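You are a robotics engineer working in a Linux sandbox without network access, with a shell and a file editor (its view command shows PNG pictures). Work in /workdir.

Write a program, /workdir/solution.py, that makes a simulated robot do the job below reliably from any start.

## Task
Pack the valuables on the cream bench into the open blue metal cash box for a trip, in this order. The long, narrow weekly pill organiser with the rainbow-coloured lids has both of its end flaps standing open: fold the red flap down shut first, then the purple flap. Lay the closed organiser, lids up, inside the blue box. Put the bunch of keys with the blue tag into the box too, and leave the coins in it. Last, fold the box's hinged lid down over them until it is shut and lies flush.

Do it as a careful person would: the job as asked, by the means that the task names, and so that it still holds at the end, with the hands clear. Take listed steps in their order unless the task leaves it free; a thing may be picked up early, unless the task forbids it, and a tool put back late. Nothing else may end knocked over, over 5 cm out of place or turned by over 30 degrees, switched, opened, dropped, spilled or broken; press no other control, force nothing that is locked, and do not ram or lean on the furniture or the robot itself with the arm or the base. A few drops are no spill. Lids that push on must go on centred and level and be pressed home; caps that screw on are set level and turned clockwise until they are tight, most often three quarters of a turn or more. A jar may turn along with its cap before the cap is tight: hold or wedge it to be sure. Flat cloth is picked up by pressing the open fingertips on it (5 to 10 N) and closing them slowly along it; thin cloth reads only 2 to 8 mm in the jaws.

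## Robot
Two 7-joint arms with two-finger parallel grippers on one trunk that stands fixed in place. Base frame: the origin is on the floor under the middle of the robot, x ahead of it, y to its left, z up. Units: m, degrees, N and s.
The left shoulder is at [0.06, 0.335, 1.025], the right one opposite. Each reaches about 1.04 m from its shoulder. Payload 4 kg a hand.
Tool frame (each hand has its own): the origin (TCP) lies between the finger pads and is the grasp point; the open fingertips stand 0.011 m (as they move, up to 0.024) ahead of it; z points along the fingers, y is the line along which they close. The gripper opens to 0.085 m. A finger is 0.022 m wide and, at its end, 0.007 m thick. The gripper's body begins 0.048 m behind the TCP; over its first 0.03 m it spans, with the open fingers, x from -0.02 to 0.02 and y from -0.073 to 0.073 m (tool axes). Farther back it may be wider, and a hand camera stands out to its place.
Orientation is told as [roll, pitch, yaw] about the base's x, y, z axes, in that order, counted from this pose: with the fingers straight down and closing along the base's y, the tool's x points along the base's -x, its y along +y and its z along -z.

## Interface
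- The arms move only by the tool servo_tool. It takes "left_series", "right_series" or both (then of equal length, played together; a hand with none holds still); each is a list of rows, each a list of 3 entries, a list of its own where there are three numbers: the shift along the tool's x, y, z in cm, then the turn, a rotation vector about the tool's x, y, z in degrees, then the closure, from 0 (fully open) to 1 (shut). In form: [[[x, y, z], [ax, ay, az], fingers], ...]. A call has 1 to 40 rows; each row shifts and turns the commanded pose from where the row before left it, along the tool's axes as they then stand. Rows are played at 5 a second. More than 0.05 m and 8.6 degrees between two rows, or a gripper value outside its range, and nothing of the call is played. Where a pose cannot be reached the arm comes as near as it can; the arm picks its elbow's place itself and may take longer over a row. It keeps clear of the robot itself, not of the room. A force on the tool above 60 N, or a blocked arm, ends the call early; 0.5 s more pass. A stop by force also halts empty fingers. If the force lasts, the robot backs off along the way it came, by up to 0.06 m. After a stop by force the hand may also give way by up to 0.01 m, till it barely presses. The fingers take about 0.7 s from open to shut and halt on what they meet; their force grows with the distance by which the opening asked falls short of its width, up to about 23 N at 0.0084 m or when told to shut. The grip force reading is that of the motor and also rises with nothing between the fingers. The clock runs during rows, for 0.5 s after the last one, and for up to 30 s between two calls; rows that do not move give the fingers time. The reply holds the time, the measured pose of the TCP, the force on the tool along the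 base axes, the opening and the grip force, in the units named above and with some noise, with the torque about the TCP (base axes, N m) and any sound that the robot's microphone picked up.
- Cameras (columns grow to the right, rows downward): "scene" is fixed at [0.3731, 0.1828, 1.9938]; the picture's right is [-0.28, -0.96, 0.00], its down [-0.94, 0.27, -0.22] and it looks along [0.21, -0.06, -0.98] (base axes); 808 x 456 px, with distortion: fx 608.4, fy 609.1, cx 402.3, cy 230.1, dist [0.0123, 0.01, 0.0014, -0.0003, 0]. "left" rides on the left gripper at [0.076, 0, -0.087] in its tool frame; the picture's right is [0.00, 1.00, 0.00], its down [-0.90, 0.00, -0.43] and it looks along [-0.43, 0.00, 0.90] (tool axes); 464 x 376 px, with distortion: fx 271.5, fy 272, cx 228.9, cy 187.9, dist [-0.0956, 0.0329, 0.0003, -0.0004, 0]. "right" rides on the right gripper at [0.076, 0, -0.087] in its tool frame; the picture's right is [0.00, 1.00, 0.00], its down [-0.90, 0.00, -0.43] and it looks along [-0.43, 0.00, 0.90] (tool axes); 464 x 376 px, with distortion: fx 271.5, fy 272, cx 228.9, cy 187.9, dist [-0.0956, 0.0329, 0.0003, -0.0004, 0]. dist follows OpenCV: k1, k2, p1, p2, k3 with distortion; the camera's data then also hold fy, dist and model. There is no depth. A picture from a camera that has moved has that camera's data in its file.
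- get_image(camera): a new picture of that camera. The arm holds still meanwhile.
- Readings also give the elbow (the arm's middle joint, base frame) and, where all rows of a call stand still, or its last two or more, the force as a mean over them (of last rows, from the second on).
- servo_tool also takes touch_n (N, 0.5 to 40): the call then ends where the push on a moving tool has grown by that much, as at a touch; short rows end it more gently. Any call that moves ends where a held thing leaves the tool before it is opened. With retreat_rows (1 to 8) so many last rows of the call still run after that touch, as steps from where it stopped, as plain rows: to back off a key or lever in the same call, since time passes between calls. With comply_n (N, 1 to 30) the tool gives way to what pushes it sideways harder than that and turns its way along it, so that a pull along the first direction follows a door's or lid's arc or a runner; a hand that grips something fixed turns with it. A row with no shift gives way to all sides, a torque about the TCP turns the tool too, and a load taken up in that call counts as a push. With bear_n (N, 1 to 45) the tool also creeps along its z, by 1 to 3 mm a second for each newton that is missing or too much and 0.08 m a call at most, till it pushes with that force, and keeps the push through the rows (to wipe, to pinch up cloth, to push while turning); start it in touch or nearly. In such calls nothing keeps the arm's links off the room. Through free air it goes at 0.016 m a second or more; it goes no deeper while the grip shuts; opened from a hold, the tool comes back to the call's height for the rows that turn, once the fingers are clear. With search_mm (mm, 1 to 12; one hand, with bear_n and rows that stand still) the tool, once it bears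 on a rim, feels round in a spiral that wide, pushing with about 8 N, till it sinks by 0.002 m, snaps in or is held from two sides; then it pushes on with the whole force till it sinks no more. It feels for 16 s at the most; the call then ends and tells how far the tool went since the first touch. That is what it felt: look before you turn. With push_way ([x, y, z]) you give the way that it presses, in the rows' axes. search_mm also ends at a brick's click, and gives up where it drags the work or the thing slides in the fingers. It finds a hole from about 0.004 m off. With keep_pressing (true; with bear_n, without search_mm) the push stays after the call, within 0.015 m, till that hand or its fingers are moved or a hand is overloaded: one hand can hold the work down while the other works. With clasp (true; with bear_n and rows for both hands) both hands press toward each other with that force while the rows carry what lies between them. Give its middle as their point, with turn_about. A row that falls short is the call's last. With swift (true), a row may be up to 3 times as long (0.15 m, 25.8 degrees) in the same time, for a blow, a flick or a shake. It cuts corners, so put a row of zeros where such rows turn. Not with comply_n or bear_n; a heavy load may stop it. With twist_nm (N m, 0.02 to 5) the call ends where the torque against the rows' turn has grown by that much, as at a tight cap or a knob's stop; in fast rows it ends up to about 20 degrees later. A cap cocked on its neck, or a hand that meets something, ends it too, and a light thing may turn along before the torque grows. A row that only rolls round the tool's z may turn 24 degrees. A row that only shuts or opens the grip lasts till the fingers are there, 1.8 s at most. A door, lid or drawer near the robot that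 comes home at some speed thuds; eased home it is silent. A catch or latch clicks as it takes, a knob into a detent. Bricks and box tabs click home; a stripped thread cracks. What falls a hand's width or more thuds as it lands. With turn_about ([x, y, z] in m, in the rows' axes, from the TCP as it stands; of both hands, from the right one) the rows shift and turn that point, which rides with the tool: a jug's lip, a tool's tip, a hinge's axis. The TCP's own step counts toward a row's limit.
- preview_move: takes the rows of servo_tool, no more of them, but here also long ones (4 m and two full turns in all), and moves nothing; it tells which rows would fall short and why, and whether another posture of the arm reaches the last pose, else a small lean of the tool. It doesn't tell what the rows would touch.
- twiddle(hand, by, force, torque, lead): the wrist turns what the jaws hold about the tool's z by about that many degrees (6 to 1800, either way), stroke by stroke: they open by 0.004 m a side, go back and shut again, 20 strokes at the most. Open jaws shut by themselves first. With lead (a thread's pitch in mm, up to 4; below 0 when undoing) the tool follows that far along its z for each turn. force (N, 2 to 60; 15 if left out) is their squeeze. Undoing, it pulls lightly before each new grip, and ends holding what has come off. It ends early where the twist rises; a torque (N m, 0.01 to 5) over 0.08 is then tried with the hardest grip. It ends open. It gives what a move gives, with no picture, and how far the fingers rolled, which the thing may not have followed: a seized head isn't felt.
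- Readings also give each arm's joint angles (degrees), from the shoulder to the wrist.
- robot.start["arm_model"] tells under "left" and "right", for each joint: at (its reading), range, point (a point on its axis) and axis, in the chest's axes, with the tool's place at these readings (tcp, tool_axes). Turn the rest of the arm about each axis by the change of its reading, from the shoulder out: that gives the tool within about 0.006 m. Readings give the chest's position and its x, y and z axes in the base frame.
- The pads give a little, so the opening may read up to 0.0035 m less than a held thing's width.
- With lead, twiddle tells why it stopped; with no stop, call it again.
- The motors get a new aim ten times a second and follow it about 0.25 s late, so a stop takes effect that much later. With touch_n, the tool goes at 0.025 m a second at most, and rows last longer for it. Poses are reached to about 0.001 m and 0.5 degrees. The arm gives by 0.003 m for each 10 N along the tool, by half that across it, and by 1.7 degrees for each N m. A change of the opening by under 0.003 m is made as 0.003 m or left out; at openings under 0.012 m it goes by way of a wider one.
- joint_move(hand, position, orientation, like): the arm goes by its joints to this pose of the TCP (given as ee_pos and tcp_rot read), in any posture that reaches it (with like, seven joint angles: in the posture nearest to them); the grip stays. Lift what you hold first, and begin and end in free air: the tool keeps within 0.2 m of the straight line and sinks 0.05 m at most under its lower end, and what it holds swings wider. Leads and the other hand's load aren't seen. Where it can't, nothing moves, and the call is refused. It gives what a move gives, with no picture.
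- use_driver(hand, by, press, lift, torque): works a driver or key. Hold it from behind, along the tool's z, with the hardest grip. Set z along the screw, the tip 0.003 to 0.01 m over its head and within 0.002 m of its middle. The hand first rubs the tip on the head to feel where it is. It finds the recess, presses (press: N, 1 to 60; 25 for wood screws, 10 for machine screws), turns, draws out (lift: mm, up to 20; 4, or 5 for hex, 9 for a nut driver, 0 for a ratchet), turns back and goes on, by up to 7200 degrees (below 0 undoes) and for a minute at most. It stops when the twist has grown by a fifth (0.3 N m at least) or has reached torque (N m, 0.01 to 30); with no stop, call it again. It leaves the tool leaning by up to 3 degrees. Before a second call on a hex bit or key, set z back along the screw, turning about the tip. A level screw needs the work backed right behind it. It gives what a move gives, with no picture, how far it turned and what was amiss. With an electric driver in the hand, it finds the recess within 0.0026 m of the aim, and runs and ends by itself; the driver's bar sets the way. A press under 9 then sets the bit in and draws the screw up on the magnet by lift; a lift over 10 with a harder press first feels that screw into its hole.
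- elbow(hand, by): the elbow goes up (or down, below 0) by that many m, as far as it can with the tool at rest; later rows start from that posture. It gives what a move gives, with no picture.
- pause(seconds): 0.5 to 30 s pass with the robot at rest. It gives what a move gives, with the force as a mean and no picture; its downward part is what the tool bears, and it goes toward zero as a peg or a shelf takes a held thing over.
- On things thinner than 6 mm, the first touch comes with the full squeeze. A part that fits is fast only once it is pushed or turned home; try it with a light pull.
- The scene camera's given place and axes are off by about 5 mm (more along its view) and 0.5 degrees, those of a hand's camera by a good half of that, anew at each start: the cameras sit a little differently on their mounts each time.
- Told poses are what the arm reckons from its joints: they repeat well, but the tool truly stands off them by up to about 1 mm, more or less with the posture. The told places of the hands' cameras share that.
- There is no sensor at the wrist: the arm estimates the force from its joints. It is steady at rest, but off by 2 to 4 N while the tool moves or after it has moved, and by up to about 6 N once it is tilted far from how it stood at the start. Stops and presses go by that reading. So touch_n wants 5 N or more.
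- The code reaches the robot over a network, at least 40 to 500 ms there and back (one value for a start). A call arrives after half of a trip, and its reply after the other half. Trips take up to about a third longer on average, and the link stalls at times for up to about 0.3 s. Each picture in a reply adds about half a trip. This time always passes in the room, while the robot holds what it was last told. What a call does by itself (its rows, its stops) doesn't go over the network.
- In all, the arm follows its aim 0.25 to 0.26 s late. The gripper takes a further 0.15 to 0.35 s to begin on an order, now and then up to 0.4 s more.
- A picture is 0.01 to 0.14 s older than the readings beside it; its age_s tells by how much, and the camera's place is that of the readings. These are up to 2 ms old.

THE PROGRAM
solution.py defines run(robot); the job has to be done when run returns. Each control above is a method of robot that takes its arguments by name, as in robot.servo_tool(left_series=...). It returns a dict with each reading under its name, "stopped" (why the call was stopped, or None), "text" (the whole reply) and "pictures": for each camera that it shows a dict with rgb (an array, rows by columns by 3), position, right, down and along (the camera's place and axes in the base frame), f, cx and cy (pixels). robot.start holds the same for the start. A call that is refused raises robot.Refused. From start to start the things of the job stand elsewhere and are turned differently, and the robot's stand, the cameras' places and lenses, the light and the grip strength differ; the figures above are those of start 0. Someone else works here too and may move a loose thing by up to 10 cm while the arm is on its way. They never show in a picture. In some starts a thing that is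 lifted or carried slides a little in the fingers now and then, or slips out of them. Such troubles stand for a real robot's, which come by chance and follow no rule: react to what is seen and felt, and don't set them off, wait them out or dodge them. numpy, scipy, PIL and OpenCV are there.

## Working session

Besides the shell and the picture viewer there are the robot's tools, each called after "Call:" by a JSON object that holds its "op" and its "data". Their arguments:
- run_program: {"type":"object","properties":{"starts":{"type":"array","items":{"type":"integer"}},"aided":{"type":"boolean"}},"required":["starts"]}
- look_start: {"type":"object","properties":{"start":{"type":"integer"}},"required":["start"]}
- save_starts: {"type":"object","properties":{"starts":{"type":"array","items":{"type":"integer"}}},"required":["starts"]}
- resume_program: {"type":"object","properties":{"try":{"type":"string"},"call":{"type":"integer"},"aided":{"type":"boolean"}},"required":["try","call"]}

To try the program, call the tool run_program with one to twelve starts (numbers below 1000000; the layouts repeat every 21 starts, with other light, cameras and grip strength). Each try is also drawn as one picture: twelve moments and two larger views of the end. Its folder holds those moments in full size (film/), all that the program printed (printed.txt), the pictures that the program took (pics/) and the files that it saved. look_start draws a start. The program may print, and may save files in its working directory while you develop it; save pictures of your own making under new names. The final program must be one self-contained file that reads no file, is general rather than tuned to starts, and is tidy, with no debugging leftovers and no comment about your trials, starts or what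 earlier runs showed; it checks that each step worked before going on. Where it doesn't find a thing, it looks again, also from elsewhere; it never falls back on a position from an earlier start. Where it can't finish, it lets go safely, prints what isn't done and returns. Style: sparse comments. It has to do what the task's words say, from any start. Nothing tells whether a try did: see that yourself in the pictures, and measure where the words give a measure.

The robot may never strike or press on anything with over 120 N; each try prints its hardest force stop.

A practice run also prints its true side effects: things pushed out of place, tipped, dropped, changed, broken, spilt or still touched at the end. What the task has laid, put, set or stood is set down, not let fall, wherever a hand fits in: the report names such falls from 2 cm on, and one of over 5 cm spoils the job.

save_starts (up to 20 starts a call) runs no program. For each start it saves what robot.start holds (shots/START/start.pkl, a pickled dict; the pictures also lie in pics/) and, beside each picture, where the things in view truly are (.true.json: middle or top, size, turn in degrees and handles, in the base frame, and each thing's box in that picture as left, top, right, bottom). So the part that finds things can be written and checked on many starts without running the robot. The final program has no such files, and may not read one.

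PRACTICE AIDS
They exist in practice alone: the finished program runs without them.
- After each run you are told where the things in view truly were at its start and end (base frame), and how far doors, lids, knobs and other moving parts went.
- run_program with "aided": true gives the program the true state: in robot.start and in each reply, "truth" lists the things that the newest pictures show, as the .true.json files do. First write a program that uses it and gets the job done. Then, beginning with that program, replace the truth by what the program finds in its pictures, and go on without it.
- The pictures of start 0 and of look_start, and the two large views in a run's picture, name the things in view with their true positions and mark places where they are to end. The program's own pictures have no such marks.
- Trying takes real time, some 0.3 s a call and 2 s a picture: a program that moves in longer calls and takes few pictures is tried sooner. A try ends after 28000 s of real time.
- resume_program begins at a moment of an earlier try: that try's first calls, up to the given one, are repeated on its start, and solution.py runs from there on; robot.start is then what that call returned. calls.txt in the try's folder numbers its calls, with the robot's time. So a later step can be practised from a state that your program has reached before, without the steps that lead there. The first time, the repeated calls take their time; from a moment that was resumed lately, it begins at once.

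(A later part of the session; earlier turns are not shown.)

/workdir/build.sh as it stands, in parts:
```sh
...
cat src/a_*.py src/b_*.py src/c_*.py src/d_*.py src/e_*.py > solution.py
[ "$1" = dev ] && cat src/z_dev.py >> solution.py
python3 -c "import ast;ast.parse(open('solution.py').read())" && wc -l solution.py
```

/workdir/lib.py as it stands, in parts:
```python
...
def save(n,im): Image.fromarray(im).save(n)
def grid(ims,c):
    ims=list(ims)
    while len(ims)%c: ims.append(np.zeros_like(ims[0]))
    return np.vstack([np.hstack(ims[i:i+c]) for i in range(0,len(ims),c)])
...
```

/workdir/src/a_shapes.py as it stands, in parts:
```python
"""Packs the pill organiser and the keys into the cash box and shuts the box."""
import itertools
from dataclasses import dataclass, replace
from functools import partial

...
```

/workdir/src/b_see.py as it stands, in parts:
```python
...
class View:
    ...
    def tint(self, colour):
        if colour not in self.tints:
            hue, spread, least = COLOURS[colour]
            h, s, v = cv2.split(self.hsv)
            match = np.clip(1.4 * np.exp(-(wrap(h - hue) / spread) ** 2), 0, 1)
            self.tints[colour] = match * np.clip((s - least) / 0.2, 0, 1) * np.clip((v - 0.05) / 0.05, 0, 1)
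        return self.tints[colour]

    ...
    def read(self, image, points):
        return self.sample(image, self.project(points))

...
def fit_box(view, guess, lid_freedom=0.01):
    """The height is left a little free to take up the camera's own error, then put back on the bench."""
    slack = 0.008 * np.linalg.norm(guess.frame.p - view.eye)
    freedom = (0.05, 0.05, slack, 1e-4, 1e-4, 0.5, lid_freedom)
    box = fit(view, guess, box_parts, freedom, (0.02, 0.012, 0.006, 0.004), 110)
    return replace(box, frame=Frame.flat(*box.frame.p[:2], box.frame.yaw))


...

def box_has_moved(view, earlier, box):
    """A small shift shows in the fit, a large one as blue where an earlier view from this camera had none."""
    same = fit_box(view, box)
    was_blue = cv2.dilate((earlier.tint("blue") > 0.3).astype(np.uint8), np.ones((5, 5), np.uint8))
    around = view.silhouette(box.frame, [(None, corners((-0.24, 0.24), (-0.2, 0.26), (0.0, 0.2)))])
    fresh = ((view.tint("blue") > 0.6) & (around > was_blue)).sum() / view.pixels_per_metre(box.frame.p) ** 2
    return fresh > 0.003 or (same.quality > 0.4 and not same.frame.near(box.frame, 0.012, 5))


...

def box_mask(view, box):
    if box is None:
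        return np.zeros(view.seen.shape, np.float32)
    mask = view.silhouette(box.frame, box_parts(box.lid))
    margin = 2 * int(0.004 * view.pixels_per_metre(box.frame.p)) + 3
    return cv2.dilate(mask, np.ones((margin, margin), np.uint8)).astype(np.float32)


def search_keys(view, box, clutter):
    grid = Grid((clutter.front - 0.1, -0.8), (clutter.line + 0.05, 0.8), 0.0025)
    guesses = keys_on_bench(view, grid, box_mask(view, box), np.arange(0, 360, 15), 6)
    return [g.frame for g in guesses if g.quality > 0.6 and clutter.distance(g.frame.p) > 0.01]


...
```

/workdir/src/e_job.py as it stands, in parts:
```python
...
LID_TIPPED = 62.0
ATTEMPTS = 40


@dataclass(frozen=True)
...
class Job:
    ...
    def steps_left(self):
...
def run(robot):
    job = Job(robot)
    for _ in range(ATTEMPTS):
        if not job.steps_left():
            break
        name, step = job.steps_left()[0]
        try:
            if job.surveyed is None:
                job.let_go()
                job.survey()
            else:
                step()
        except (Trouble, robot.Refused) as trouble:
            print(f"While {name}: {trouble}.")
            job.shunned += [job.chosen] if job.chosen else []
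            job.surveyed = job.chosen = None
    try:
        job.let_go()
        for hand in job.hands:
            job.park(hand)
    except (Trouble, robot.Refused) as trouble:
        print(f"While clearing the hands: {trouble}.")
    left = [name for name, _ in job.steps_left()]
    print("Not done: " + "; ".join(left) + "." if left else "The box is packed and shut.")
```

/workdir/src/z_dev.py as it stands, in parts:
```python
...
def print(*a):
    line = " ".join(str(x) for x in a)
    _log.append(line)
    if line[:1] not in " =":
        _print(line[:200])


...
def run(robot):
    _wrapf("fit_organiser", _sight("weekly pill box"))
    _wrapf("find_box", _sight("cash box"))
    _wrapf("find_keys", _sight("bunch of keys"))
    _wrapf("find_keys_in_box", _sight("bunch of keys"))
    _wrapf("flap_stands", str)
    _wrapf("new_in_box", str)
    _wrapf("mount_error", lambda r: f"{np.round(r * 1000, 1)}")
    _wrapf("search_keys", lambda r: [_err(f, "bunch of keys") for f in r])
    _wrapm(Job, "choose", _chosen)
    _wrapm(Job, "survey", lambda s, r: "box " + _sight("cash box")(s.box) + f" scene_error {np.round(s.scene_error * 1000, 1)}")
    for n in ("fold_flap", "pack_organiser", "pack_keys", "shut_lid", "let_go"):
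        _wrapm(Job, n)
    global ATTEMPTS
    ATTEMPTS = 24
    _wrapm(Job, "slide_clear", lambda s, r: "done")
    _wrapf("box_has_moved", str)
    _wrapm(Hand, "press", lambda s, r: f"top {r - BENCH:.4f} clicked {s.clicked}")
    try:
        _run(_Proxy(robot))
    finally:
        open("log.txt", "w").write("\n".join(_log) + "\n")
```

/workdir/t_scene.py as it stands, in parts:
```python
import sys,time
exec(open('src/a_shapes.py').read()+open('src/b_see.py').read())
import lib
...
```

```bash
cd /workdir && python - <<'EOF'
p='src/b_see.py'; s=open(p).read()
s=s.replace('''    """A small shift shows in the fit, a large one as blue where an earlier view from this camera had none."""
    same = fit_box(view, box)
    was_blue = cv2.dilate((earlier.tint("blue") > 0.3).astype(np.uint8), np.ones((5, 5), np.uint8))
''','''    """A small shift shows in the fit, a large one as blue beside the box where an earlier view had none."""
    same = fit_box(view, box)
    was_blue = cv2.dilate((earlier.tint("blue") > 0.3) + box_mask(view, box), np.ones((5, 5), np.uint8))
''')
a=s.index('def box_mask'); b=s.index('def search_keys')
bm=s[a:b]; s=s[:a]+s[b:]
s=s.replace('def box_has_moved',bm+'def box_has_moved')
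open(p,'w').write(s)
p='src/e_job.py'; s=open(p).read()
s=s.replace('''ATTEMPTS = 40
''','''ATTEMPTS = 40
SAME_TROUBLE = 5
''')
s=s.replace('''    job = Job(robot)
    for _ in range(ATTEMPTS):
        if not job.steps_left():
            break
''','''    job, troubles = Job(robot), Counter()
    for _ in range(ATTEMPTS):
        if not job.steps_left() or SAME_TROUBLE in troubles.values():
            break
''')
s=s.replace('''            print(f"While {name}: {trouble}.")
''','''            print(f"While {name}: {trouble}.")
            troubles[name, str(trouble)] += 1
''')
open(p,'w').write(s)
p='src/a_shapes.py'; s=open(p).read()
s=s.replace("import itertools\n","import itertools\nfrom collections import Counter\n")
open(p,'w').write(s)
p='src/z_dev.py'; s=open(p).read()
s=s.replace("    global ATTEMPTS\n    ATTEMPTS = 24\n","")
open(p,'w').write(s)
EOF
./build.sh dev; ls runs/025_start4/pics | sed -n 20,50p; ls runs/025_start15/pics | sed -n 20,40p
```

```text
1558 solution.py
061_scene.png
065_right.json
065_right.png
070_left.json
070_left.png
074_left.json
074_left.png
078_left.json
078_left.png
083_right.json
083_right.png
086_scene.json
086_scene.png
089_left.json
089_left.png
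093_left.json
093_left.png
097_left.json
097_left.png
100_left.json
100_left.png
105_right.json
105_right.png
107_scene.json
107_scene.png
110_left.json
110_left.png
114_left.json
114_left.png
117_left.json
117_left.png
063_scene.png
067_right.json
067_right.png
072_left.json
072_left.png
075_left.json
075_left.png
079_left.json
079_left.png
085_right.json
085_right.png
088_scene.json
088_scene.png
091_right.json
091_right.png
096_left.json
096_left.png
099_left.json
099_left.png
103_left.json
103_left.png
```

```bash
cd /workdir && python - <<'EOF'
import lib,cv2,numpy as np
from PIL import Image
ims=[np.array(Image.open(p).convert('RGB')) for p in ['runs/025_start4/pics/065_right.png','runs/025_start4/pics/078_left.png','runs/025_start15/pics/067_right.png','runs/025_start15/pics/079_left.png']]
lib.save('v/tipped.png',cv2.resize(lib.grid(ims,2),None,fx=1.3,fy=1.3))
EOF
```

```text
(no output)
```

View /workdir/v/tipped.png

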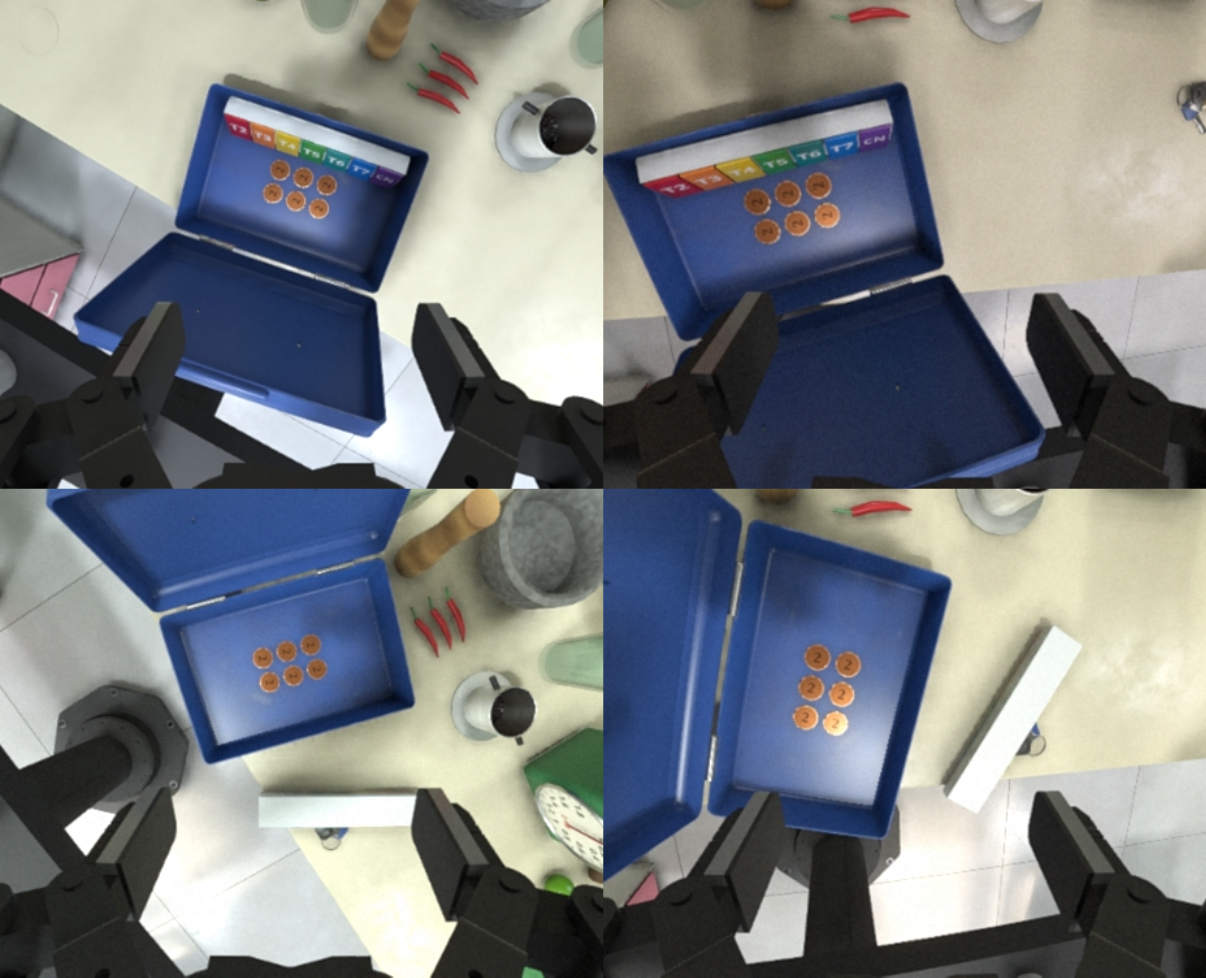

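Call:
{"op": "run_program", "data": {"starts": [45,66,87,101,102,103,104,105,106,107,109,110], "aided": true}}

```text
start 45: the program ran to its end; ended at 226 s after 94 calls; force stops 0; side effects: none; picture: runs/026_start45/film.png
truly, at the start (base frame, m): monday lid of the pill box middle [0.81, 0.467, 0.858], turned to 110.0 degrees (shut 0.0, open 110.0); sunday lid of the pill box middle [0.67, 0.357, 0.858], turned to 110.0 degrees (shut 0.0, open 110.0); weekly pill box middle [0.723, 0.433, 0.821], turned -142.0 degrees; cash box top [0.717, -0.05, 0.814], turned -89.0 degrees; bunch of keys middle [0.714, -0.382, 0.813], turned -84.0 degrees; cash box lid middle [0.847, -0.047, 0.944], turned to 105.0 degrees (shut 0.0, open 105.0)
truly, at the end (base frame, m): monday lid of the pill box middle [0.704, -0.14, 0.84], turned to -0.0 degrees (shut 0.0, open 110.0); sunday lid of the pill box middle [0.701, 0.038, 0.84], turned to -0.0 degrees (shut 0.0, open 110.0); weekly pill box middle [0.699, -0.051, 0.827], turned 91.0 degrees; cash box top [0.717, -0.05, 0.814], turned -89.0 degrees; cash box lid middle [0.714, -0.05, 0.886], turned to -0.0 degrees (shut 0.0, open 105.0)
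truly, parts that move: monday lid of the pill box turns from 0 (shut) to 110 (open) degrees: 110 at the start, -0 to 110 on the way, -0 at the end; sunday lid of the pill box turns from 0 (shut) to 110 (open) degrees: 110 at the start, -0 to 110 on the way, -0 at the end; cash box lid turns from 0 (shut) to 105 (open) degrees: 105 at the start, -0 to 105 on the way, -0 at the end; saturday lid of the pill box turns from 0 (shut) to 110 (open) degrees: -0 at the start, -0 to -0 on the way, -0 at the end; thursday lid of the pill box turns from 0 (shut) to 110 (open) degrees: -0 at the start, -0 to -0 on the way, -0 at the end; wednesday lid of the pill box turns from 0 (shut) to 110 (open) degrees: -0 at the start, -0 to -0 on the way, -0 at the end; friday lid of the pill box turns from 0 (shut) to 110 (open) degrees: -0 at the start, -0 to 0.1 on the way, -0 at the end; tuesday lid of the pill box turns from 0 (shut) to 110 (open) degrees: -0 at the start, -0 to -0 on the way, -0 at the end
The box is packed and shut.

start 66: the program ran to its end; ended at 261 s after 106 calls; force stops 0; side effects: none; picture: runs/026_start66/film.png
truly, at the start (base frame, m): monday lid of the pill box middle [0.81, 0.467, 0.858], turned to 110.0 degrees (shut 0.0, open 110.0); sunday lid of the pill box middle [0.67, 0.357, 0.858], turned to 110.0 degrees (shut 0.0, open 110.0); weekly pill box middle [0.723, 0.433, 0.821], turned -142.0 degrees; cash box top [0.717, -0.05, 0.814], turned -89.0 degrees; bunch of keys middle [0.714, -0.382, 0.813], turned -84.0 degrees; cash box lid middle [0.847, -0.047, 0.944], turned to 105.0 degrees (shut 0.0, open 105.0)
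truly, at the end (base frame, m): monday lid of the pill box middle [0.7, -0.136, 0.84], turned to -0.0 degrees (shut 0.0, open 110.0); sunday lid of the pill box middle [0.696, 0.042, 0.84], turned to -0.0 degrees (shut 0.0, open 110.0); weekly pill box middle [0.694, -0.047, 0.827], turned 91.0 degrees; cash box top [0.717, -0.05, 0.814], turned -89.0 degrees; cash box lid middle [0.715, -0.05, 0.886], turned to -0.0 degrees (shut 0.0, open 105.0)
truly, parts that move: monday lid of the pill box turns from 0 (shut) to 110 (open) degrees: 110 at the start, -0 to 110 on the way, -0 at the end; sunday lid of the pill box turns from 0 (shut) to 110 (open) degrees: 110 at the start, -0 to 110 on the way, -0 at the end; cash box lid turns from 0 (shut) to 105 (open) degrees: 105 at the start, -0 to 105 on the way, -0 at the end; saturday lid of the pill box turns from 0 (shut) to 110 (open) degrees: -0 at the start, -0 to -0 on the way, -0 at the end; friday lid of the pill box turns from 0 (shut) to 110 (open) degrees: -0 at the start, -0 to -0 on the way, -0 at the end; thursday lid of the pill box turns from 0 (shut) to 110 (open) degrees: -0 at the start, -0 to -0 on the way, -0 at the end; wednesday lid of the pill box turns from 0 (shut) to 110 (open) degrees: -0 at the start, -0 to -0 on the way, -0 at the end; tuesday lid of the pill box turns from 0 (shut) to 110 (open) degrees: -0 at the start, -0 to -0 on the way, -0 at the end
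While shutting the red flap: the organiser has moved.
The box is packed and shut.

start 87: the program ran to its end; ended at 210 s after 91 calls; force stops 0; side effects: none; picture: runs/026_start87/film.png
truly, at the start (base frame, m): monday lid of the pill box middle [0.81, 0.467, 0.858], turned to 110.0 degrees (shut 0.0, open 110.0); sunday lid of the pill box middle [0.67, 0.357, 0.858], turned to 110.0 degrees (shut 0.0, open 110.0); weekly pill box middle [0.723, 0.433, 0.821], turned -142.0 degrees; cash box top [0.717, -0.05, 0.814], turned -89.0 degrees; bunch of keys middle [0.714, -0.382, 0.813], turned -84.0 degrees; cash box lid middle [0.847, -0.047, 0.944], turned to 105.0 degrees (shut 0.0, open 105.0)
truly, at the end (base frame, m): monday lid of the pill box middle [0.703, -0.137, 0.84], turned to -0.0 degrees (shut 0.0, open 110.0); sunday lid of the pill box middle [0.702, 0.041, 0.84], turned to -0.0 degrees (shut 0.0, open 110.0); weekly pill box middle [0.698, -0.048, 0.827], turned 90.0 degrees; cash box top [0.717, -0.05, 0.814], turned -89.0 degrees; cash box lid middle [0.715, -0.05, 0.886], turned to -0.0 degrees (shut 0.0, open 105.0)
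truly, parts that move: monday lid of the pill box turns from 0 (shut) to 110 (open) degrees: 110 at the start, -0 to 110 on the way, -0 at the end; sunday lid of the pill box turns from 0 (shut) to 110 (open) degrees: 110 at the start, -0 to 110 on the way, -0 at the end; cash box lid turns from 0 (shut) to 105 (open) degrees: 105 at the start, -0 to 105 on the way, -0 at the end; saturday lid of the pill box turns from 0 (shut) to 110 (open) degrees: -0 at the start, -0 to -0 on the way, -0 at the end; thursday lid of the pill box turns from 0 (shut) to 110 (open) degrees: -0 at the start, -0 to -0 on the way, -0 at the end; friday lid of the pill box turns from 0 (shut) to 110 (open) degrees: -0 at the start, -0 to -0 on the way, -0 at the end; wednesday lid of the pill box turns from 0 (shut) to 110 (open) degrees: -0 at the start, -0 to -0 on the way, -0 at the end; tuesday lid of the pill box turns from 0 (shut) to 110 (open) degrees: -0 at the start, -0 to -0 on the way, -0 at the end
The box is packed and shut.

start 101: the program ran to its end; ended at 215 s after 85 calls; force stops 0; side effects: none; picture: runs/026_start101/film.png
truly, at the start (base frame, m): monday lid of the pill box middle [0.525, 0.412, 0.858], turned to 110.0 degrees (shut 0.0, open 110.0); sunday lid of the pill box middle [0.7, 0.444, 0.858], turned to 110.0 degrees (shut 0.0, open 110.0); weekly pill box middle [0.617, 0.402, 0.821], turned 10.0 degrees; cash box top [0.65, 0.028, 0.814], turned 77.0 degrees; bunch of keys middle [0.714, -0.248, 0.813], turned -73.0 degrees; cash box lid middle [0.523, 0.056, 0.944], turned to 105.0 degrees (shut 0.0, open 105.0)
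truly, at the end (base frame, m): monday lid of the pill box middle [0.65, -0.062, 0.84], turned to -0.0 degrees (shut 0.0, open 110.0); sunday lid of the pill box middle [0.688, 0.112, 0.84], turned to -0.0 degrees (shut 0.0, open 110.0); weekly pill box middle [0.666, 0.026, 0.827], turned 78.0 degrees; cash box top [0.65, 0.028, 0.814], turned 77.0 degrees; bunch of keys middle [0.601, -0.001, 0.817], turned -103.0 degrees; cash box lid middle [0.652, 0.028, 0.886], turned to -0.0 degrees (shut 0.0, open 105.0)
truly, parts that move: monday lid of the pill box turns from 0 (shut) to 110 (open) degrees: 110 at the start, -0 to 110 on the way, -0 at the end; sunday lid of the pill box turns from 0 (shut) to 110 (open) degrees: 110 at the start, -0 to 110 on the way, -0 at the end; cash box lid turns from 0 (shut) to 105 (open) degrees: 105 at the start, -0 to 105 on the way, -0 at the end; tuesday lid of the pill box turns from 0 (shut) to 110 (open) degrees: -0 at the start, -0 to -0 on the way, -0 at the end; wednesday lid of the pill box turns from 0 (shut) to 110 (open) degrees: -0 at the start, -0 to -0 on the way, -0 at the end; thursday lid of the pill box turns from 0 (shut) to 110 (open) degrees: -0 at the start, -0 to -0 on the way, -0 at the end; friday lid of the pill box turns from 0 (shut) to 110 (open) degrees: -0 at the start, -0 to -0 on the way, -0 at the end; saturday lid of the pill box turns from 0 (shut) to 110 (open) degrees: -0 at the start, -0 to -0 on the way, -0 at the end
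The box is packed and shut.

start 102: the program ran to its end; ended at 343 s after 133 calls; force stops 0; side effects: none; picture: runs/026_start102/film.png
truly, at the start (base frame, m): monday lid of the pill box middle [0.604, 0.454, 0.858], turned to 110.0 degrees (shut 0.0, open 110.0); sunday lid of the pill box middle [0.738, 0.336, 0.858], turned to 110.0 degrees (shut 0.0, open 110.0); weekly pill box middle [0.653, 0.375, 0.821], turned -41.0 degrees; cash box top [0.631, -0.018, 0.814], turned 118.0 degrees; bunch of keys middle [0.612, -0.262, 0.813], turned -70.0 degrees; cash box lid middle [0.517, -0.08, 0.944], turned to 105.0 degrees (shut 0.0, open 105.0); coin middle [0.604, 0.001, 0.815], turned 28.0 degrees; coin middle [0.618, -0.025, 0.815], turned 28.0 degrees; cash box middle [0.631, -0.018, 0.836], turned 118.0 degrees; tuesday lid of the pill box middle [0.606, 0.411, 0.834], turned to -0.0 degrees (shut 0.0, open 110.0); coin middle [0.632, -0.052, 0.815], turned 28.0 degrees; wednesday lid of the pill box middle [0.628, 0.392, 0.834], turned to -0.0 degrees (shut 0.0, open 110.0); coin middle [0.63, 0.015, 0.815], turned 28.0 degrees; coin middle [0.644, -0.011, 0.815], turned 28.0 degrees; thursday lid of the pill box middle [0.65, 0.372, 0.834], turned to -0.0 degrees (shut 0.0, open 110.0); coin middle [0.658, -0.037, 0.815], turned 28.0 degrees
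truly, at the end (base frame, m): monday lid of the pill box middle [0.607, 0.071, 0.84], turned to -0.0 degrees (shut 0.0, open 110.0); sunday lid of the pill box middle [0.693, -0.085, 0.84], turned to -0.0 degrees (shut 0.0, open 110.0); weekly pill box middle [0.653, -0.005, 0.827], turned -61.0 degrees; cash box top [0.631, -0.018, 0.814], turned 118.0 degrees; cash box lid middle [0.633, -0.017, 0.886], turned to -0.0 degrees (shut 0.0, open 105.0)
truly, parts that move: monday lid of the pill box turns from 0 (shut) to 110 (open) degrees: 110 at the start, -0 to 110 on the way, -0 at the end; sunday lid of the pill box turns from 0 (shut) to 110 (open) degrees: 110 at the start, -0 to 110 on the way, -0 at the end; cash box lid turns from 0 (shut) to 105 (open) degrees: 105 at the start, -0 to 105 on the way, -0 at the end; tuesday lid of the pill box turns from 0 (shut) to 110 (open) degrees: -0 at the start, -0 to -0 on the way, -0 at the end; wednesday lid of the pill box turns from 0 (shut) to 110 (open) degrees: -0 at the start, -0 to -0 on the way, -0 at the end; thursday lid of the pill box turns from 0 (shut) to 110 (open) degrees: -0 at the start, -0 to -0 on the way, -0 at the end; friday lid of the pill box turns from 0 (shut) to 110 (open) degrees: -0 at the start, -0 to -0 on the way, -0 at the end; saturday lid of the pill box turns from 0 (shut) to 110 (open) degrees: -0 at the start, -0 to -0 on the way, -0 at the end
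While putting the keys into the box: the fingers did not close on it.
While putting the keys into the box: the fingers did not close on it.
The box is packed and shut.

start 103: the program ran to its end; ended at 570 s after 219 calls; force stops 0; side effects: none; picture: runs/026_start103/film.png
truly, at the start (base frame, m): monday lid of the pill box middle [0.689, 0.263, 0.858], turned to 110.0 degrees (shut 0.0, open 110.0); sunday lid of the pill box middle [0.513, 0.292, 0.858], turned to 110.0 degrees (shut 0.0, open 110.0); weekly pill box middle [0.605, 0.304, 0.821], turned 171.0 degrees; cash box top [0.618, -0.116, 0.814], turned -112.0 degrees; bunch of keys middle [0.727, -0.519, 0.813], turned 34.0 degrees; cash box lid middle [0.739, -0.165, 0.944], turned to 105.0 degrees (shut 0.0, open 105.0); coin middle [0.593, -0.138, 0.815], turned 158.0 degrees; coin middle [0.604, -0.11, 0.815], turned 158.0 degrees; cash box middle [0.618, -0.116, 0.836], turned -112.0 degrees; saturday lid of the pill box middle [0.547, 0.318, 0.834], turned to -0.0 degrees (shut 0.0, open 110.0); coin middle [0.615, -0.083, 0.815], turned 158.0 degrees; coin middle [0.621, -0.149, 0.815], turned 158.0 degrees; friday lid of the pill box middle [0.576, 0.313, 0.834], turned to -0.0 degrees (shut 0.0, open 110.0); coin middle [0.632, -0.122, 0.815], turned 158.0 degrees; coin middle [0.643, -0.094, 0.815], turned 158.0 degrees; thursday lid of the pill box middle [0.606, 0.308, 0.834], turned to -0.0 degrees (shut 0.0, open 110.0)
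truly, at the end (base frame, m): monday lid of the pill box middle [0.639, -0.023, 0.84], turned to -0.0 degrees (shut 0.0, open 110.0); sunday lid of the pill box middle [0.573, -0.189, 0.84], turned to -0.0 degrees (shut 0.0, open 110.0); weekly pill box middle [0.61, -0.107, 0.827], turned -112.0 degrees; cash box top [0.618, -0.116, 0.814], turned -112.0 degrees; bunch of keys middle [0.741, -0.313, 0.813], turned 27.0 degrees; cash box lid middle [0.739, -0.165, 0.944], turned to 105.0 degrees (shut 0.0, open 105.0)
truly, parts that move: monday lid of the pill box turns from 0 (shut) to 110 (open) degrees: 110 at the start, -0 to 110 on the way, -0 at the end; sunday lid of the pill box turns from 0 (shut) to 110 (open) degrees: 110 at the start, -0 to 110 on the way, -0 at the end; cash box lid turns from 0 (shut) to 105 (open) degrees: 105 at the start, 105 to 105 on the way, 105 at the end; saturday lid of the pill box turns from 0 (shut) to 110 (open) degrees: -0 at the start, -0 to -0 on the way, -0 at the end; friday lid of the pill box turns from 0 (shut) to 110 (open) degrees: -0 at the start, -0 to -0 on the way, -0 at the end; thursday lid of the pill box turns from 0 (shut) to 110 (open) degrees: -0 at the start, -0 to -0 on the way, -0 at the end; wednesday lid of the pill box turns from 0 (shut) to 110 (open) degrees: -0 at the start, -0 to -0 on the way, -0 at the end; tuesday lid of the pill box turns from 0 (shut) to 110 (open) degrees: -0 at the start, -0 to -0 on the way, -0 at the end
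While putting the keys into the box: the right hand did not arrive (stopped in row 14 (right hand): the held thing left the tool; the commanded pose is now the measured one).
While putting the keys into the box: the fingers met something on their way down.
While putting the keys into the box: the right hand did not arrive (stopped in row 15 (right hand): the held thing left the tool; the commanded pose is now the measured one).
While putting the keys into the box: the fingers did not close on it.
While putting the keys into the box: the fingers did not close on it.
While putting the keys into the box: the fingers met something on their way down.
While putting the keys into the box: the fingers met something on their way down.
While putting the keys into the box: the fingers met something on their way down.
While putting the keys into the box: the fingers met something on their way down.
Not done: putting the keys into the box; shutting the box.

start 104: the program ran to its end; ended at 215 s after 91 calls; force stops 0; side effects: none; picture: runs/026_start104/film.png
truly, at the start (base frame, m): monday lid of the pill box middle [0.661, 0.123, 0.858], turned to 110.0 degrees (shut 0.0, open 110.0); sunday lid of the pill box middle [0.543, 0.256, 0.858], turned to 110.0 degrees (shut 0.0, open 110.0); weekly pill box middle [0.622, 0.207, 0.821], turned 132.0 degrees; cash box top [0.635, -0.062, 0.814], turned 5.0 degrees; bunch of keys middle [0.656, -0.535, 0.813], turned -9.0 degrees; cash box lid middle [0.623, 0.067, 0.944], turned to 105.0 degrees (shut 0.0, open 105.0); coin middle [0.607, -0.08, 0.815], turned -85.0 degrees; coin middle [0.604, -0.05, 0.815], turned -85.0 degrees; cash box middle [0.635, -0.062, 0.836], turned 5.0 degrees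; coin middle [0.636, -0.077, 0.815], turned -85.0 degrees
truly, at the end (base frame, m): monday lid of the pill box middle [0.725, -0.071, 0.84], turned to -0.0 degrees (shut 0.0, open 110.0); sunday lid of the pill box middle [0.548, -0.087, 0.84], turned to -0.0 degrees (shut 0.0, open 110.0); weekly pill box middle [0.637, -0.083, 0.827], turned -175.0 degrees; cash box top [0.635, -0.062, 0.814], turned 5.0 degrees; cash box lid middle [0.635, -0.064, 0.886], turned to -0.0 degrees (shut 0.0, open 105.0)
truly, parts that move: monday lid of the pill box turns from 0 (shut) to 110 (open) degrees: 110 at the start, -0 to 110 on the way, -0 at the end; sunday lid of the pill box turns from 0 (shut) to 110 (open) degrees: 110 at the start, -0 to 110 on the way, -0 at the end; cash box lid turns from 0 (shut) to 105 (open) degrees: 105 at the start, -0 to 105 on the way, -0 at the end; saturday lid of the pill box turns from 0 (shut) to 110 (open) degrees: -0 at the start, -0 to -0 on the way, -0 at the end; friday lid of the pill box turns from 0 (shut) to 110 (open) degrees: -0 at the start, -0 to -0 on the way, -0 at the end; thursday lid of the pill box turns from 0 (shut) to 110 (open) degrees: -0 at the start, -0 to -0 on the way, -0 at the end; wednesday lid of the pill box turns from 0 (shut) to 110 (open) degrees: -0 at the start, -0 to -0 on the way, -0 at the end; tuesday lid of the pill box turns from 0 (shut) to 110 (open) degrees: -0 at the start, -0 to -0 on the way, -0 at the end
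The box is packed and shut.

start 105: the program ran to its end; ended at 211 s after 91 calls; force stops 0; side effects: none; picture: runs/026_start105/film.png
truly, at the start (base frame, m): monday lid of the pill box middle [0.666, 0.511, 0.858], turned to 110.0 degrees (shut 0.0, open 110.0); sunday lid of the pill box middle [0.794, 0.387, 0.858], turned to 110.0 degrees (shut 0.0, open 110.0); weekly pill box middle [0.711, 0.43, 0.821], turned -44.0 degrees; cash box top [0.659, -0.256, 0.814], turned -91.0 degrees; bunch of keys middle [0.651, -0.506, 0.813], turned -156.0 degrees; cash box lid middle [0.789, -0.259, 0.944], turned to 105.0 degrees (shut 0.0, open 105.0)
truly, at the end (base frame, m): monday lid of the pill box middle [0.643, -0.164, 0.84], turned to -0.0 degrees (shut 0.0, open 110.0); sunday lid of the pill box middle [0.64, -0.342, 0.84], turned to -0.0 degrees (shut 0.0, open 110.0); weekly pill box middle [0.646, -0.253, 0.827], turned -91.0 degrees; cash box top [0.659, -0.256, 0.814], turned -91.0 degrees; bunch of keys middle [0.705, -0.216, 0.818], turned -94.0 degrees; cash box lid middle [0.657, -0.256, 0.886], turned to -0.0 degrees (shut 0.0, open 105.0); saturday lid of the pill box middle [0.641, -0.312, 0.84], turned to -0.0 degrees (shut 0.0, open 110.0); friday lid of the pill box middle [0.641, -0.282, 0.84], turned to -0.0 degrees (shut 0.0, open 110.0)
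truly, parts that move: monday lid of the pill box turns from 0 (shut) to 110 (open) degrees: 110 at the start, -0 to 110 on the way, -0 at the end; sunday lid of the pill box turns from 0 (shut) to 110 (open) degrees: 110 at the start, -0 to 110 on the way, -0 at the end; cash box lid turns from 0 (shut) to 105 (open) degrees: 105 at the start, -0 to 105 on the way, -0 at the end; tuesday lid of the pill box turns from 0 (shut) to 110 (open) degrees: -0 at the start, -0 to -0 on the way, -0 at the end; wednesday lid of the pill box turns from 0 (shut) to 110 (open) degrees: -0 at the start, -0 to -0 on the way, -0 at the end; dial scale pan slides from 0 (shut) to 13 (open) mm: 0 at the start, 0 to 0 on the way, 0 at the end; scale needle turns from 0 (shut) to 360 (open) degrees: 0 at the start, 0 to 0 on the way, 0 at the end; thursday lid of the pill box turns from 0 (shut) to 110 (open) degrees: -0 at the start, -0 to -0 on the way, -0 at the end
The box is packed and shut.

start 106: the program ran to its end; ended at 215 s after 91 calls; force stops 0; side effects: none; picture: runs/026_start106/film.png
truly, at the start (base frame, m): monday lid of the pill box middle [0.71, 0.348, 0.858], turned to 110.0 degrees (shut 0.0, open 110.0); sunday lid of the pill box middle [0.536, 0.308, 0.858], turned to 110.0 degrees (shut 0.0, open 110.0); weekly pill box middle [0.617, 0.354, 0.821], turned -167.0 degrees; cash box top [0.606, -0.145, 0.814], turned 99.0 degrees; bunch of keys middle [0.565, -0.437, 0.813], turned -50.0 degrees; cash box lid middle [0.478, -0.166, 0.944], turned to 105.0 degrees (shut 0.0, open 105.0); coin middle [0.586, -0.118, 0.815], turned 9.0 degrees; cash box middle [0.606, -0.145, 0.836], turned 99.0 degrees; coin middle [0.591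, -0.147, 0.815], turned 9.0 degrees; coin middle [0.596, -0.177, 0.815], turned 9.0 degrees; coin middle [0.616, -0.113, 0.815], turned 9.0 degrees; coin middle [0.621, -0.143, 0.815], turned 9.0 degrees; coin middle [0.626, -0.172, 0.815], turned 9.0 degrees
truly, at the end (base frame, m): monday lid of the pill box middle [0.61, -0.053, 0.84], turned to -0.0 degrees (shut 0.0, open 110.0); sunday lid of the pill box middle [0.64, -0.228, 0.84], turned to -0.0 degrees (shut 0.0, open 110.0); weekly pill box middle [0.629, -0.14, 0.827], turned -80.0 degrees; cash box top [0.605, -0.145, 0.814], turned 99.0 degrees; cash box lid middle [0.607, -0.145, 0.886], turned to -0.0 degrees (shut 0.0, open 105.0)
truly, parts that move: monday lid of the pill box turns from 0 (shut) to 110 (open) degrees: 110 at the start, -0 to 110 on the way, -0 at the end; sunday lid of the pill box turns from 0 (shut) to 110 (open) degrees: 110 at the start, -0 to 110 on the way, -0 at the end; cash box lid turns from 0 (shut) to 105 (open) degrees: 105 at the start, -0 to 105 on the way, -0 at the end; saturday lid of the pill box turns from 0 (shut) to 110 (open) degrees: -0 at the start, -0 to -0 on the way, -0 at the end; friday lid of the pill box turns from 0 (shut) to 110 (open) degrees: -0 at the start, -0 to -0 on the way, -0 at the end; thursday lid of the pill box turns from 0 (shut) to 110 (open) degrees: -0 at the start, -0 to -0 on the way, -0 at the end; wednesday lid of the pill box turns from 0 (shut) to 110 (open) degrees: -0 at the start, -0 to -0 on the way, -0 at the end; tuesday lid of the pill box turns from 0 (shut) to 110 (open) degrees: -0 at the start, -0 to -0 on the way, -0 at the end
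The box is packed and shut.

start 107: the program ran to its end; ended at 214 s after 86 calls; force stops 1, the hardest at 60 N; side effects: none; picture: runs/026_start107/film.png
truly, at the start (base frame, m): monday lid of the pill box middle [0.729, 0.432, 0.858], turned to 110.0 degrees (shut 0.0, open 110.0); sunday lid of the pill box middle [0.58, 0.529, 0.858], turned to 110.0 degrees (shut 0.0, open 110.0); weekly pill box middle [0.669, 0.503, 0.821], turned 147.0 degrees; cash box top [0.641, 0.023, 0.814], turned 8.0 degrees; bunch of keys middle [0.669, -0.273, 0.813], turned 155.0 degrees; cash box lid middle [0.623, 0.152, 0.944], turned to 105.0 degrees (shut 0.0, open 105.0); saturday lid of the pill box middle [0.622, 0.539, 0.834], turned to -0.0 degrees (shut 0.0, open 110.0); coin middle [0.613, 0.004, 0.815], turned -82.0 degrees; coin middle [0.609, 0.033, 0.815], turned -82.0 degrees; friday lid of the pill box middle [0.646, 0.522, 0.834], turned to -0.0 degrees (shut 0.0, open 110.0); cash box middle [0.641, 0.023, 0.836], turned 8.0 degrees; coin middle [0.643, 0.008, 0.815], turned -82.0 degrees; coin middle [0.639, 0.038, 0.815], turned -82.0 degrees; thursday lid of the pill box middle [0.671, 0.506, 0.834], turned to -0.0 degrees (shut 0.0, open 110.0); coin middle [0.673, 0.012, 0.815], turned -82.0 degrees; coin middle [0.669, 0.042, 0.815], turned -82.0 degrees
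truly, at the end (base frame, m): monday lid of the pill box middle [0.553, -0.006, 0.84], turned to -0.0 degrees (shut 0.0, open 110.0); sunday lid of the pill box middle [0.729, 0.018, 0.84], turned to -0.0 degrees (shut 0.0, open 110.0); weekly pill box middle [0.641, 0.01, 0.827], turned 8.0 degrees; cash box top [0.641, 0.023, 0.814], turned 8.0 degrees; cash box lid middle [0.641, 0.021, 0.886], turned to -0.0 degrees (shut 0.0, open 105.0)
truly, parts that move: monday lid of the pill box turns from 0 (shut) to 110 (open) degrees: 110 at the start, -0 to 110 on the way, -0 at the end; sunday lid of the pill box turns from 0 (shut) to 110 (open) degrees: 110 at the start, -0 to 110 on the way, -0 at the end; cash box lid turns from 0 (shut) to 105 (open) degrees: 105 at the start, -0 to 105 on the way, -0 at the end; saturday lid of the pill box turns from 0 (shut) to 110 (open) degrees: -0 at the start, -0 to -0 on the way, -0 at the end; friday lid of the pill box turns from 0 (shut) to 110 (open) degrees: -0 at the start, -0 to -0 on the way, -0 at the end; thursday lid of the pill box turns from 0 (shut) to 110 (open) degrees: -0 at the start, -0 to -0 on the way, -0 at the end; wednesday lid of the pill box turns from 0 (shut) to 110 (open) degrees: -0 at the start, -0 to -0 on the way, -0 at the end; tuesday lid of the pill box turns from 0 (shut) to 110 (open) degrees: -0 at the start, -0 to -0 on the way, -0 at the end
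The box is packed and shut.

start 109: the program ran to its end; ended at 355 s after 134 calls; force stops 0; side effects: none; picture: runs/026_start109/film.png
truly, at the start (base frame, m): monday lid of the pill box middle [0.715, 0.529, 0.858], turned to 110.0 degrees (shut 0.0, open 110.0); sunday lid of the pill box middle [0.548, 0.466, 0.858], turned to 110.0 degrees (shut 0.0, open 110.0); weekly pill box middle [0.622, 0.523, 0.821], turned -159.0 degrees; cash box top [0.626, 0.007, 0.814], turned 103.0 degrees; bunch of keys middle [0.737, -0.461, 0.813], turned -106.0 degrees; cash box lid middle [0.499, -0.022, 0.944], turned to 105.0 degrees (shut 0.0, open 105.0); cash box middle [0.626, 0.007, 0.836], turned 103.0 degrees; coin middle [0.611, 0.004, 0.815], turned 13.0 degrees; coin middle [0.618, -0.026, 0.815], turned 13.0 degrees; coin middle [0.605, 0.033, 0.815], turned 13.0 degrees; coin middle [0.641, 0.01, 0.815], turned 13.0 degrees; coin middle [0.647, -0.019, 0.815], turned 13.0 degrees; coin middle [0.634, 0.039, 0.815], turned 13.0 degrees; saturday lid of the pill box middle [0.565, 0.506, 0.834], turned to -0.0 degrees (shut 0.0, open 110.0); friday lid of the pill box middle [0.593, 0.516, 0.834], turned to -0.0 degrees (shut 0.0, open 110.0); thursday lid of the pill box middle [0.621, 0.527, 0.834], turned to -0.0 degrees (shut 0.0, open 110.0)
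truly, at the end (base frame, m): monday lid of the pill box middle [0.622, 0.098, 0.84], turned to -0.0 degrees (shut 0.0, open 110.0); sunday lid of the pill box middle [0.661, -0.076, 0.84], turned to -0.0 degrees (shut 0.0, open 110.0); weekly pill box middle [0.646, 0.012, 0.827], turned -77.0 degrees; cash box top [0.626, 0.007, 0.814], turned 103.0 degrees; cash box lid middle [0.628, 0.007, 0.886], turned to -0.0 degrees (shut 0.0, open 105.0)
truly, parts that move: monday lid of the pill box turns from 0 (shut) to 110 (open) degrees: 110 at the start, -0 to 110 on the way, -0 at the end; sunday lid of the pill box turns from 0 (shut) to 110 (open) degrees: 110 at the start, -0 to 110 on the way, -0 at the end; cash box lid turns from 0 (shut) to 105 (open) degrees: 105 at the start, -0 to 105 on the way, -0 at the end; saturday lid of the pill box turns from 0 (shut) to 110 (open) degrees: -0 at the start, -0 to -0 on the way, -0 at the end; friday lid of the pill box turns from 0 (shut) to 110 (open) degrees: -0 at the start, -0 to -0 on the way, -0 at the end; thursday lid of the pill box turns from 0 (shut) to 110 (open) degrees: -0 at the start, -0 to -0 on the way, -0 at the end; wednesday lid of the pill box turns from 0 (shut) to 110 (open) degrees: -0 at the start, -0 to -0 on the way, -0 at the end; tuesday lid of the pill box turns from 0 (shut) to 110 (open) degrees: -0 at the start, -0 to -0 on the way, -0 at the end
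While putting the keys into the box: no hand has room for the next move.
While putting the keys into the box: the fingers did not close on it.
The box is packed and shut.

start 110: the program ran to its end; ended at 197 s after 87 calls; force stops 0; side effects: none; picture: runs/026_start110/film.png
truly, at the start (base frame, m): monday lid of the pill box middle [0.581, 0.325, 0.858], turned to 110.0 degrees (shut 0.0, open 110.0); sunday lid of the pill box middle [0.688, 0.182, 0.858], turned to 110.0 degrees (shut 0.0, open 110.0); weekly pill box middle [0.613, 0.238, 0.821], turned -53.0 degrees; cash box top [0.62, -0.113, 0.814], turned -91.0 degrees; bunch of keys middle [0.602, -0.298, 0.813], turned -29.0 degrees; cash box lid middle [0.75, -0.116, 0.944], turned to 105.0 degrees (shut 0.0, open 105.0); coin middle [0.606, -0.083, 0.815], turned 179.0 degrees; coin middle [0.605, -0.113, 0.815], turned 179.0 degrees; cash box middle [0.62, -0.113, 0.836], turned -91.0 degrees; coin middle [0.604, -0.143, 0.815], turned 179.0 degrees; coin middle [0.636, -0.083, 0.815], turned 179.0 degrees; coin middle [0.635, -0.113, 0.815], turned 179.0 degrees; coin middle [0.634, -0.143, 0.815], turned 179.0 degrees
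truly, at the end (base frame, m): monday lid of the pill box middle [0.604, -0.2, 0.84], turned to -0.0 degrees (shut 0.0, open 110.0); sunday lid of the pill box middle [0.61, -0.022, 0.84], turned to -0.0 degrees (shut 0.0, open 110.0); weekly pill box middle [0.603, -0.111, 0.827], turned 88.0 degrees; cash box top [0.623, -0.112, 0.814], turned -92.0 degrees; bunch of keys middle [0.666, -0.112, 0.817], turned 87.0 degrees; cash box lid middle [0.621, -0.112, 0.886], turned to -0.0 degrees (shut 0.0, open 105.0)
truly, parts that move: monday lid of the pill box turns from 0 (shut) to 110 (open) degrees: 110 at the start, -0 to 110 on the way, -0 at the end; sunday lid of the pill box turns from 0 (shut) to 110 (open) degrees: 110 at the start, -0 to 110 on the way, -0 at the end; cash box lid turns from 0 (shut) to 105 (open) degrees: 105 at the start, -0 to 105 on the way, -0 at the end; tuesday lid of the pill box turns from 0 (shut) to 110 (open) degrees: -0 at the start, -0 to -0 on the way, -0 at the end; wednesday lid of the pill box turns from 0 (shut) to 110 (open) degrees: -0 at the start, -0 to -0 on the way, -0 at the end; thursday lid of the pill box turns from 0 (shut) to 110 (open) degrees: -0 at the start, -0 to -0 on the way, -0 at the end; friday lid of the pill box turns from 0 (shut) to 110 (open) degrees: -0 at the start, -0 to -0 on the way, -0 at the end; saturday lid of the pill box turns from 0 (shut) to 110 (open) degrees: -0 at the start, -0 to -0 on the way, -0 at the end
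The box is packed and shut.
```

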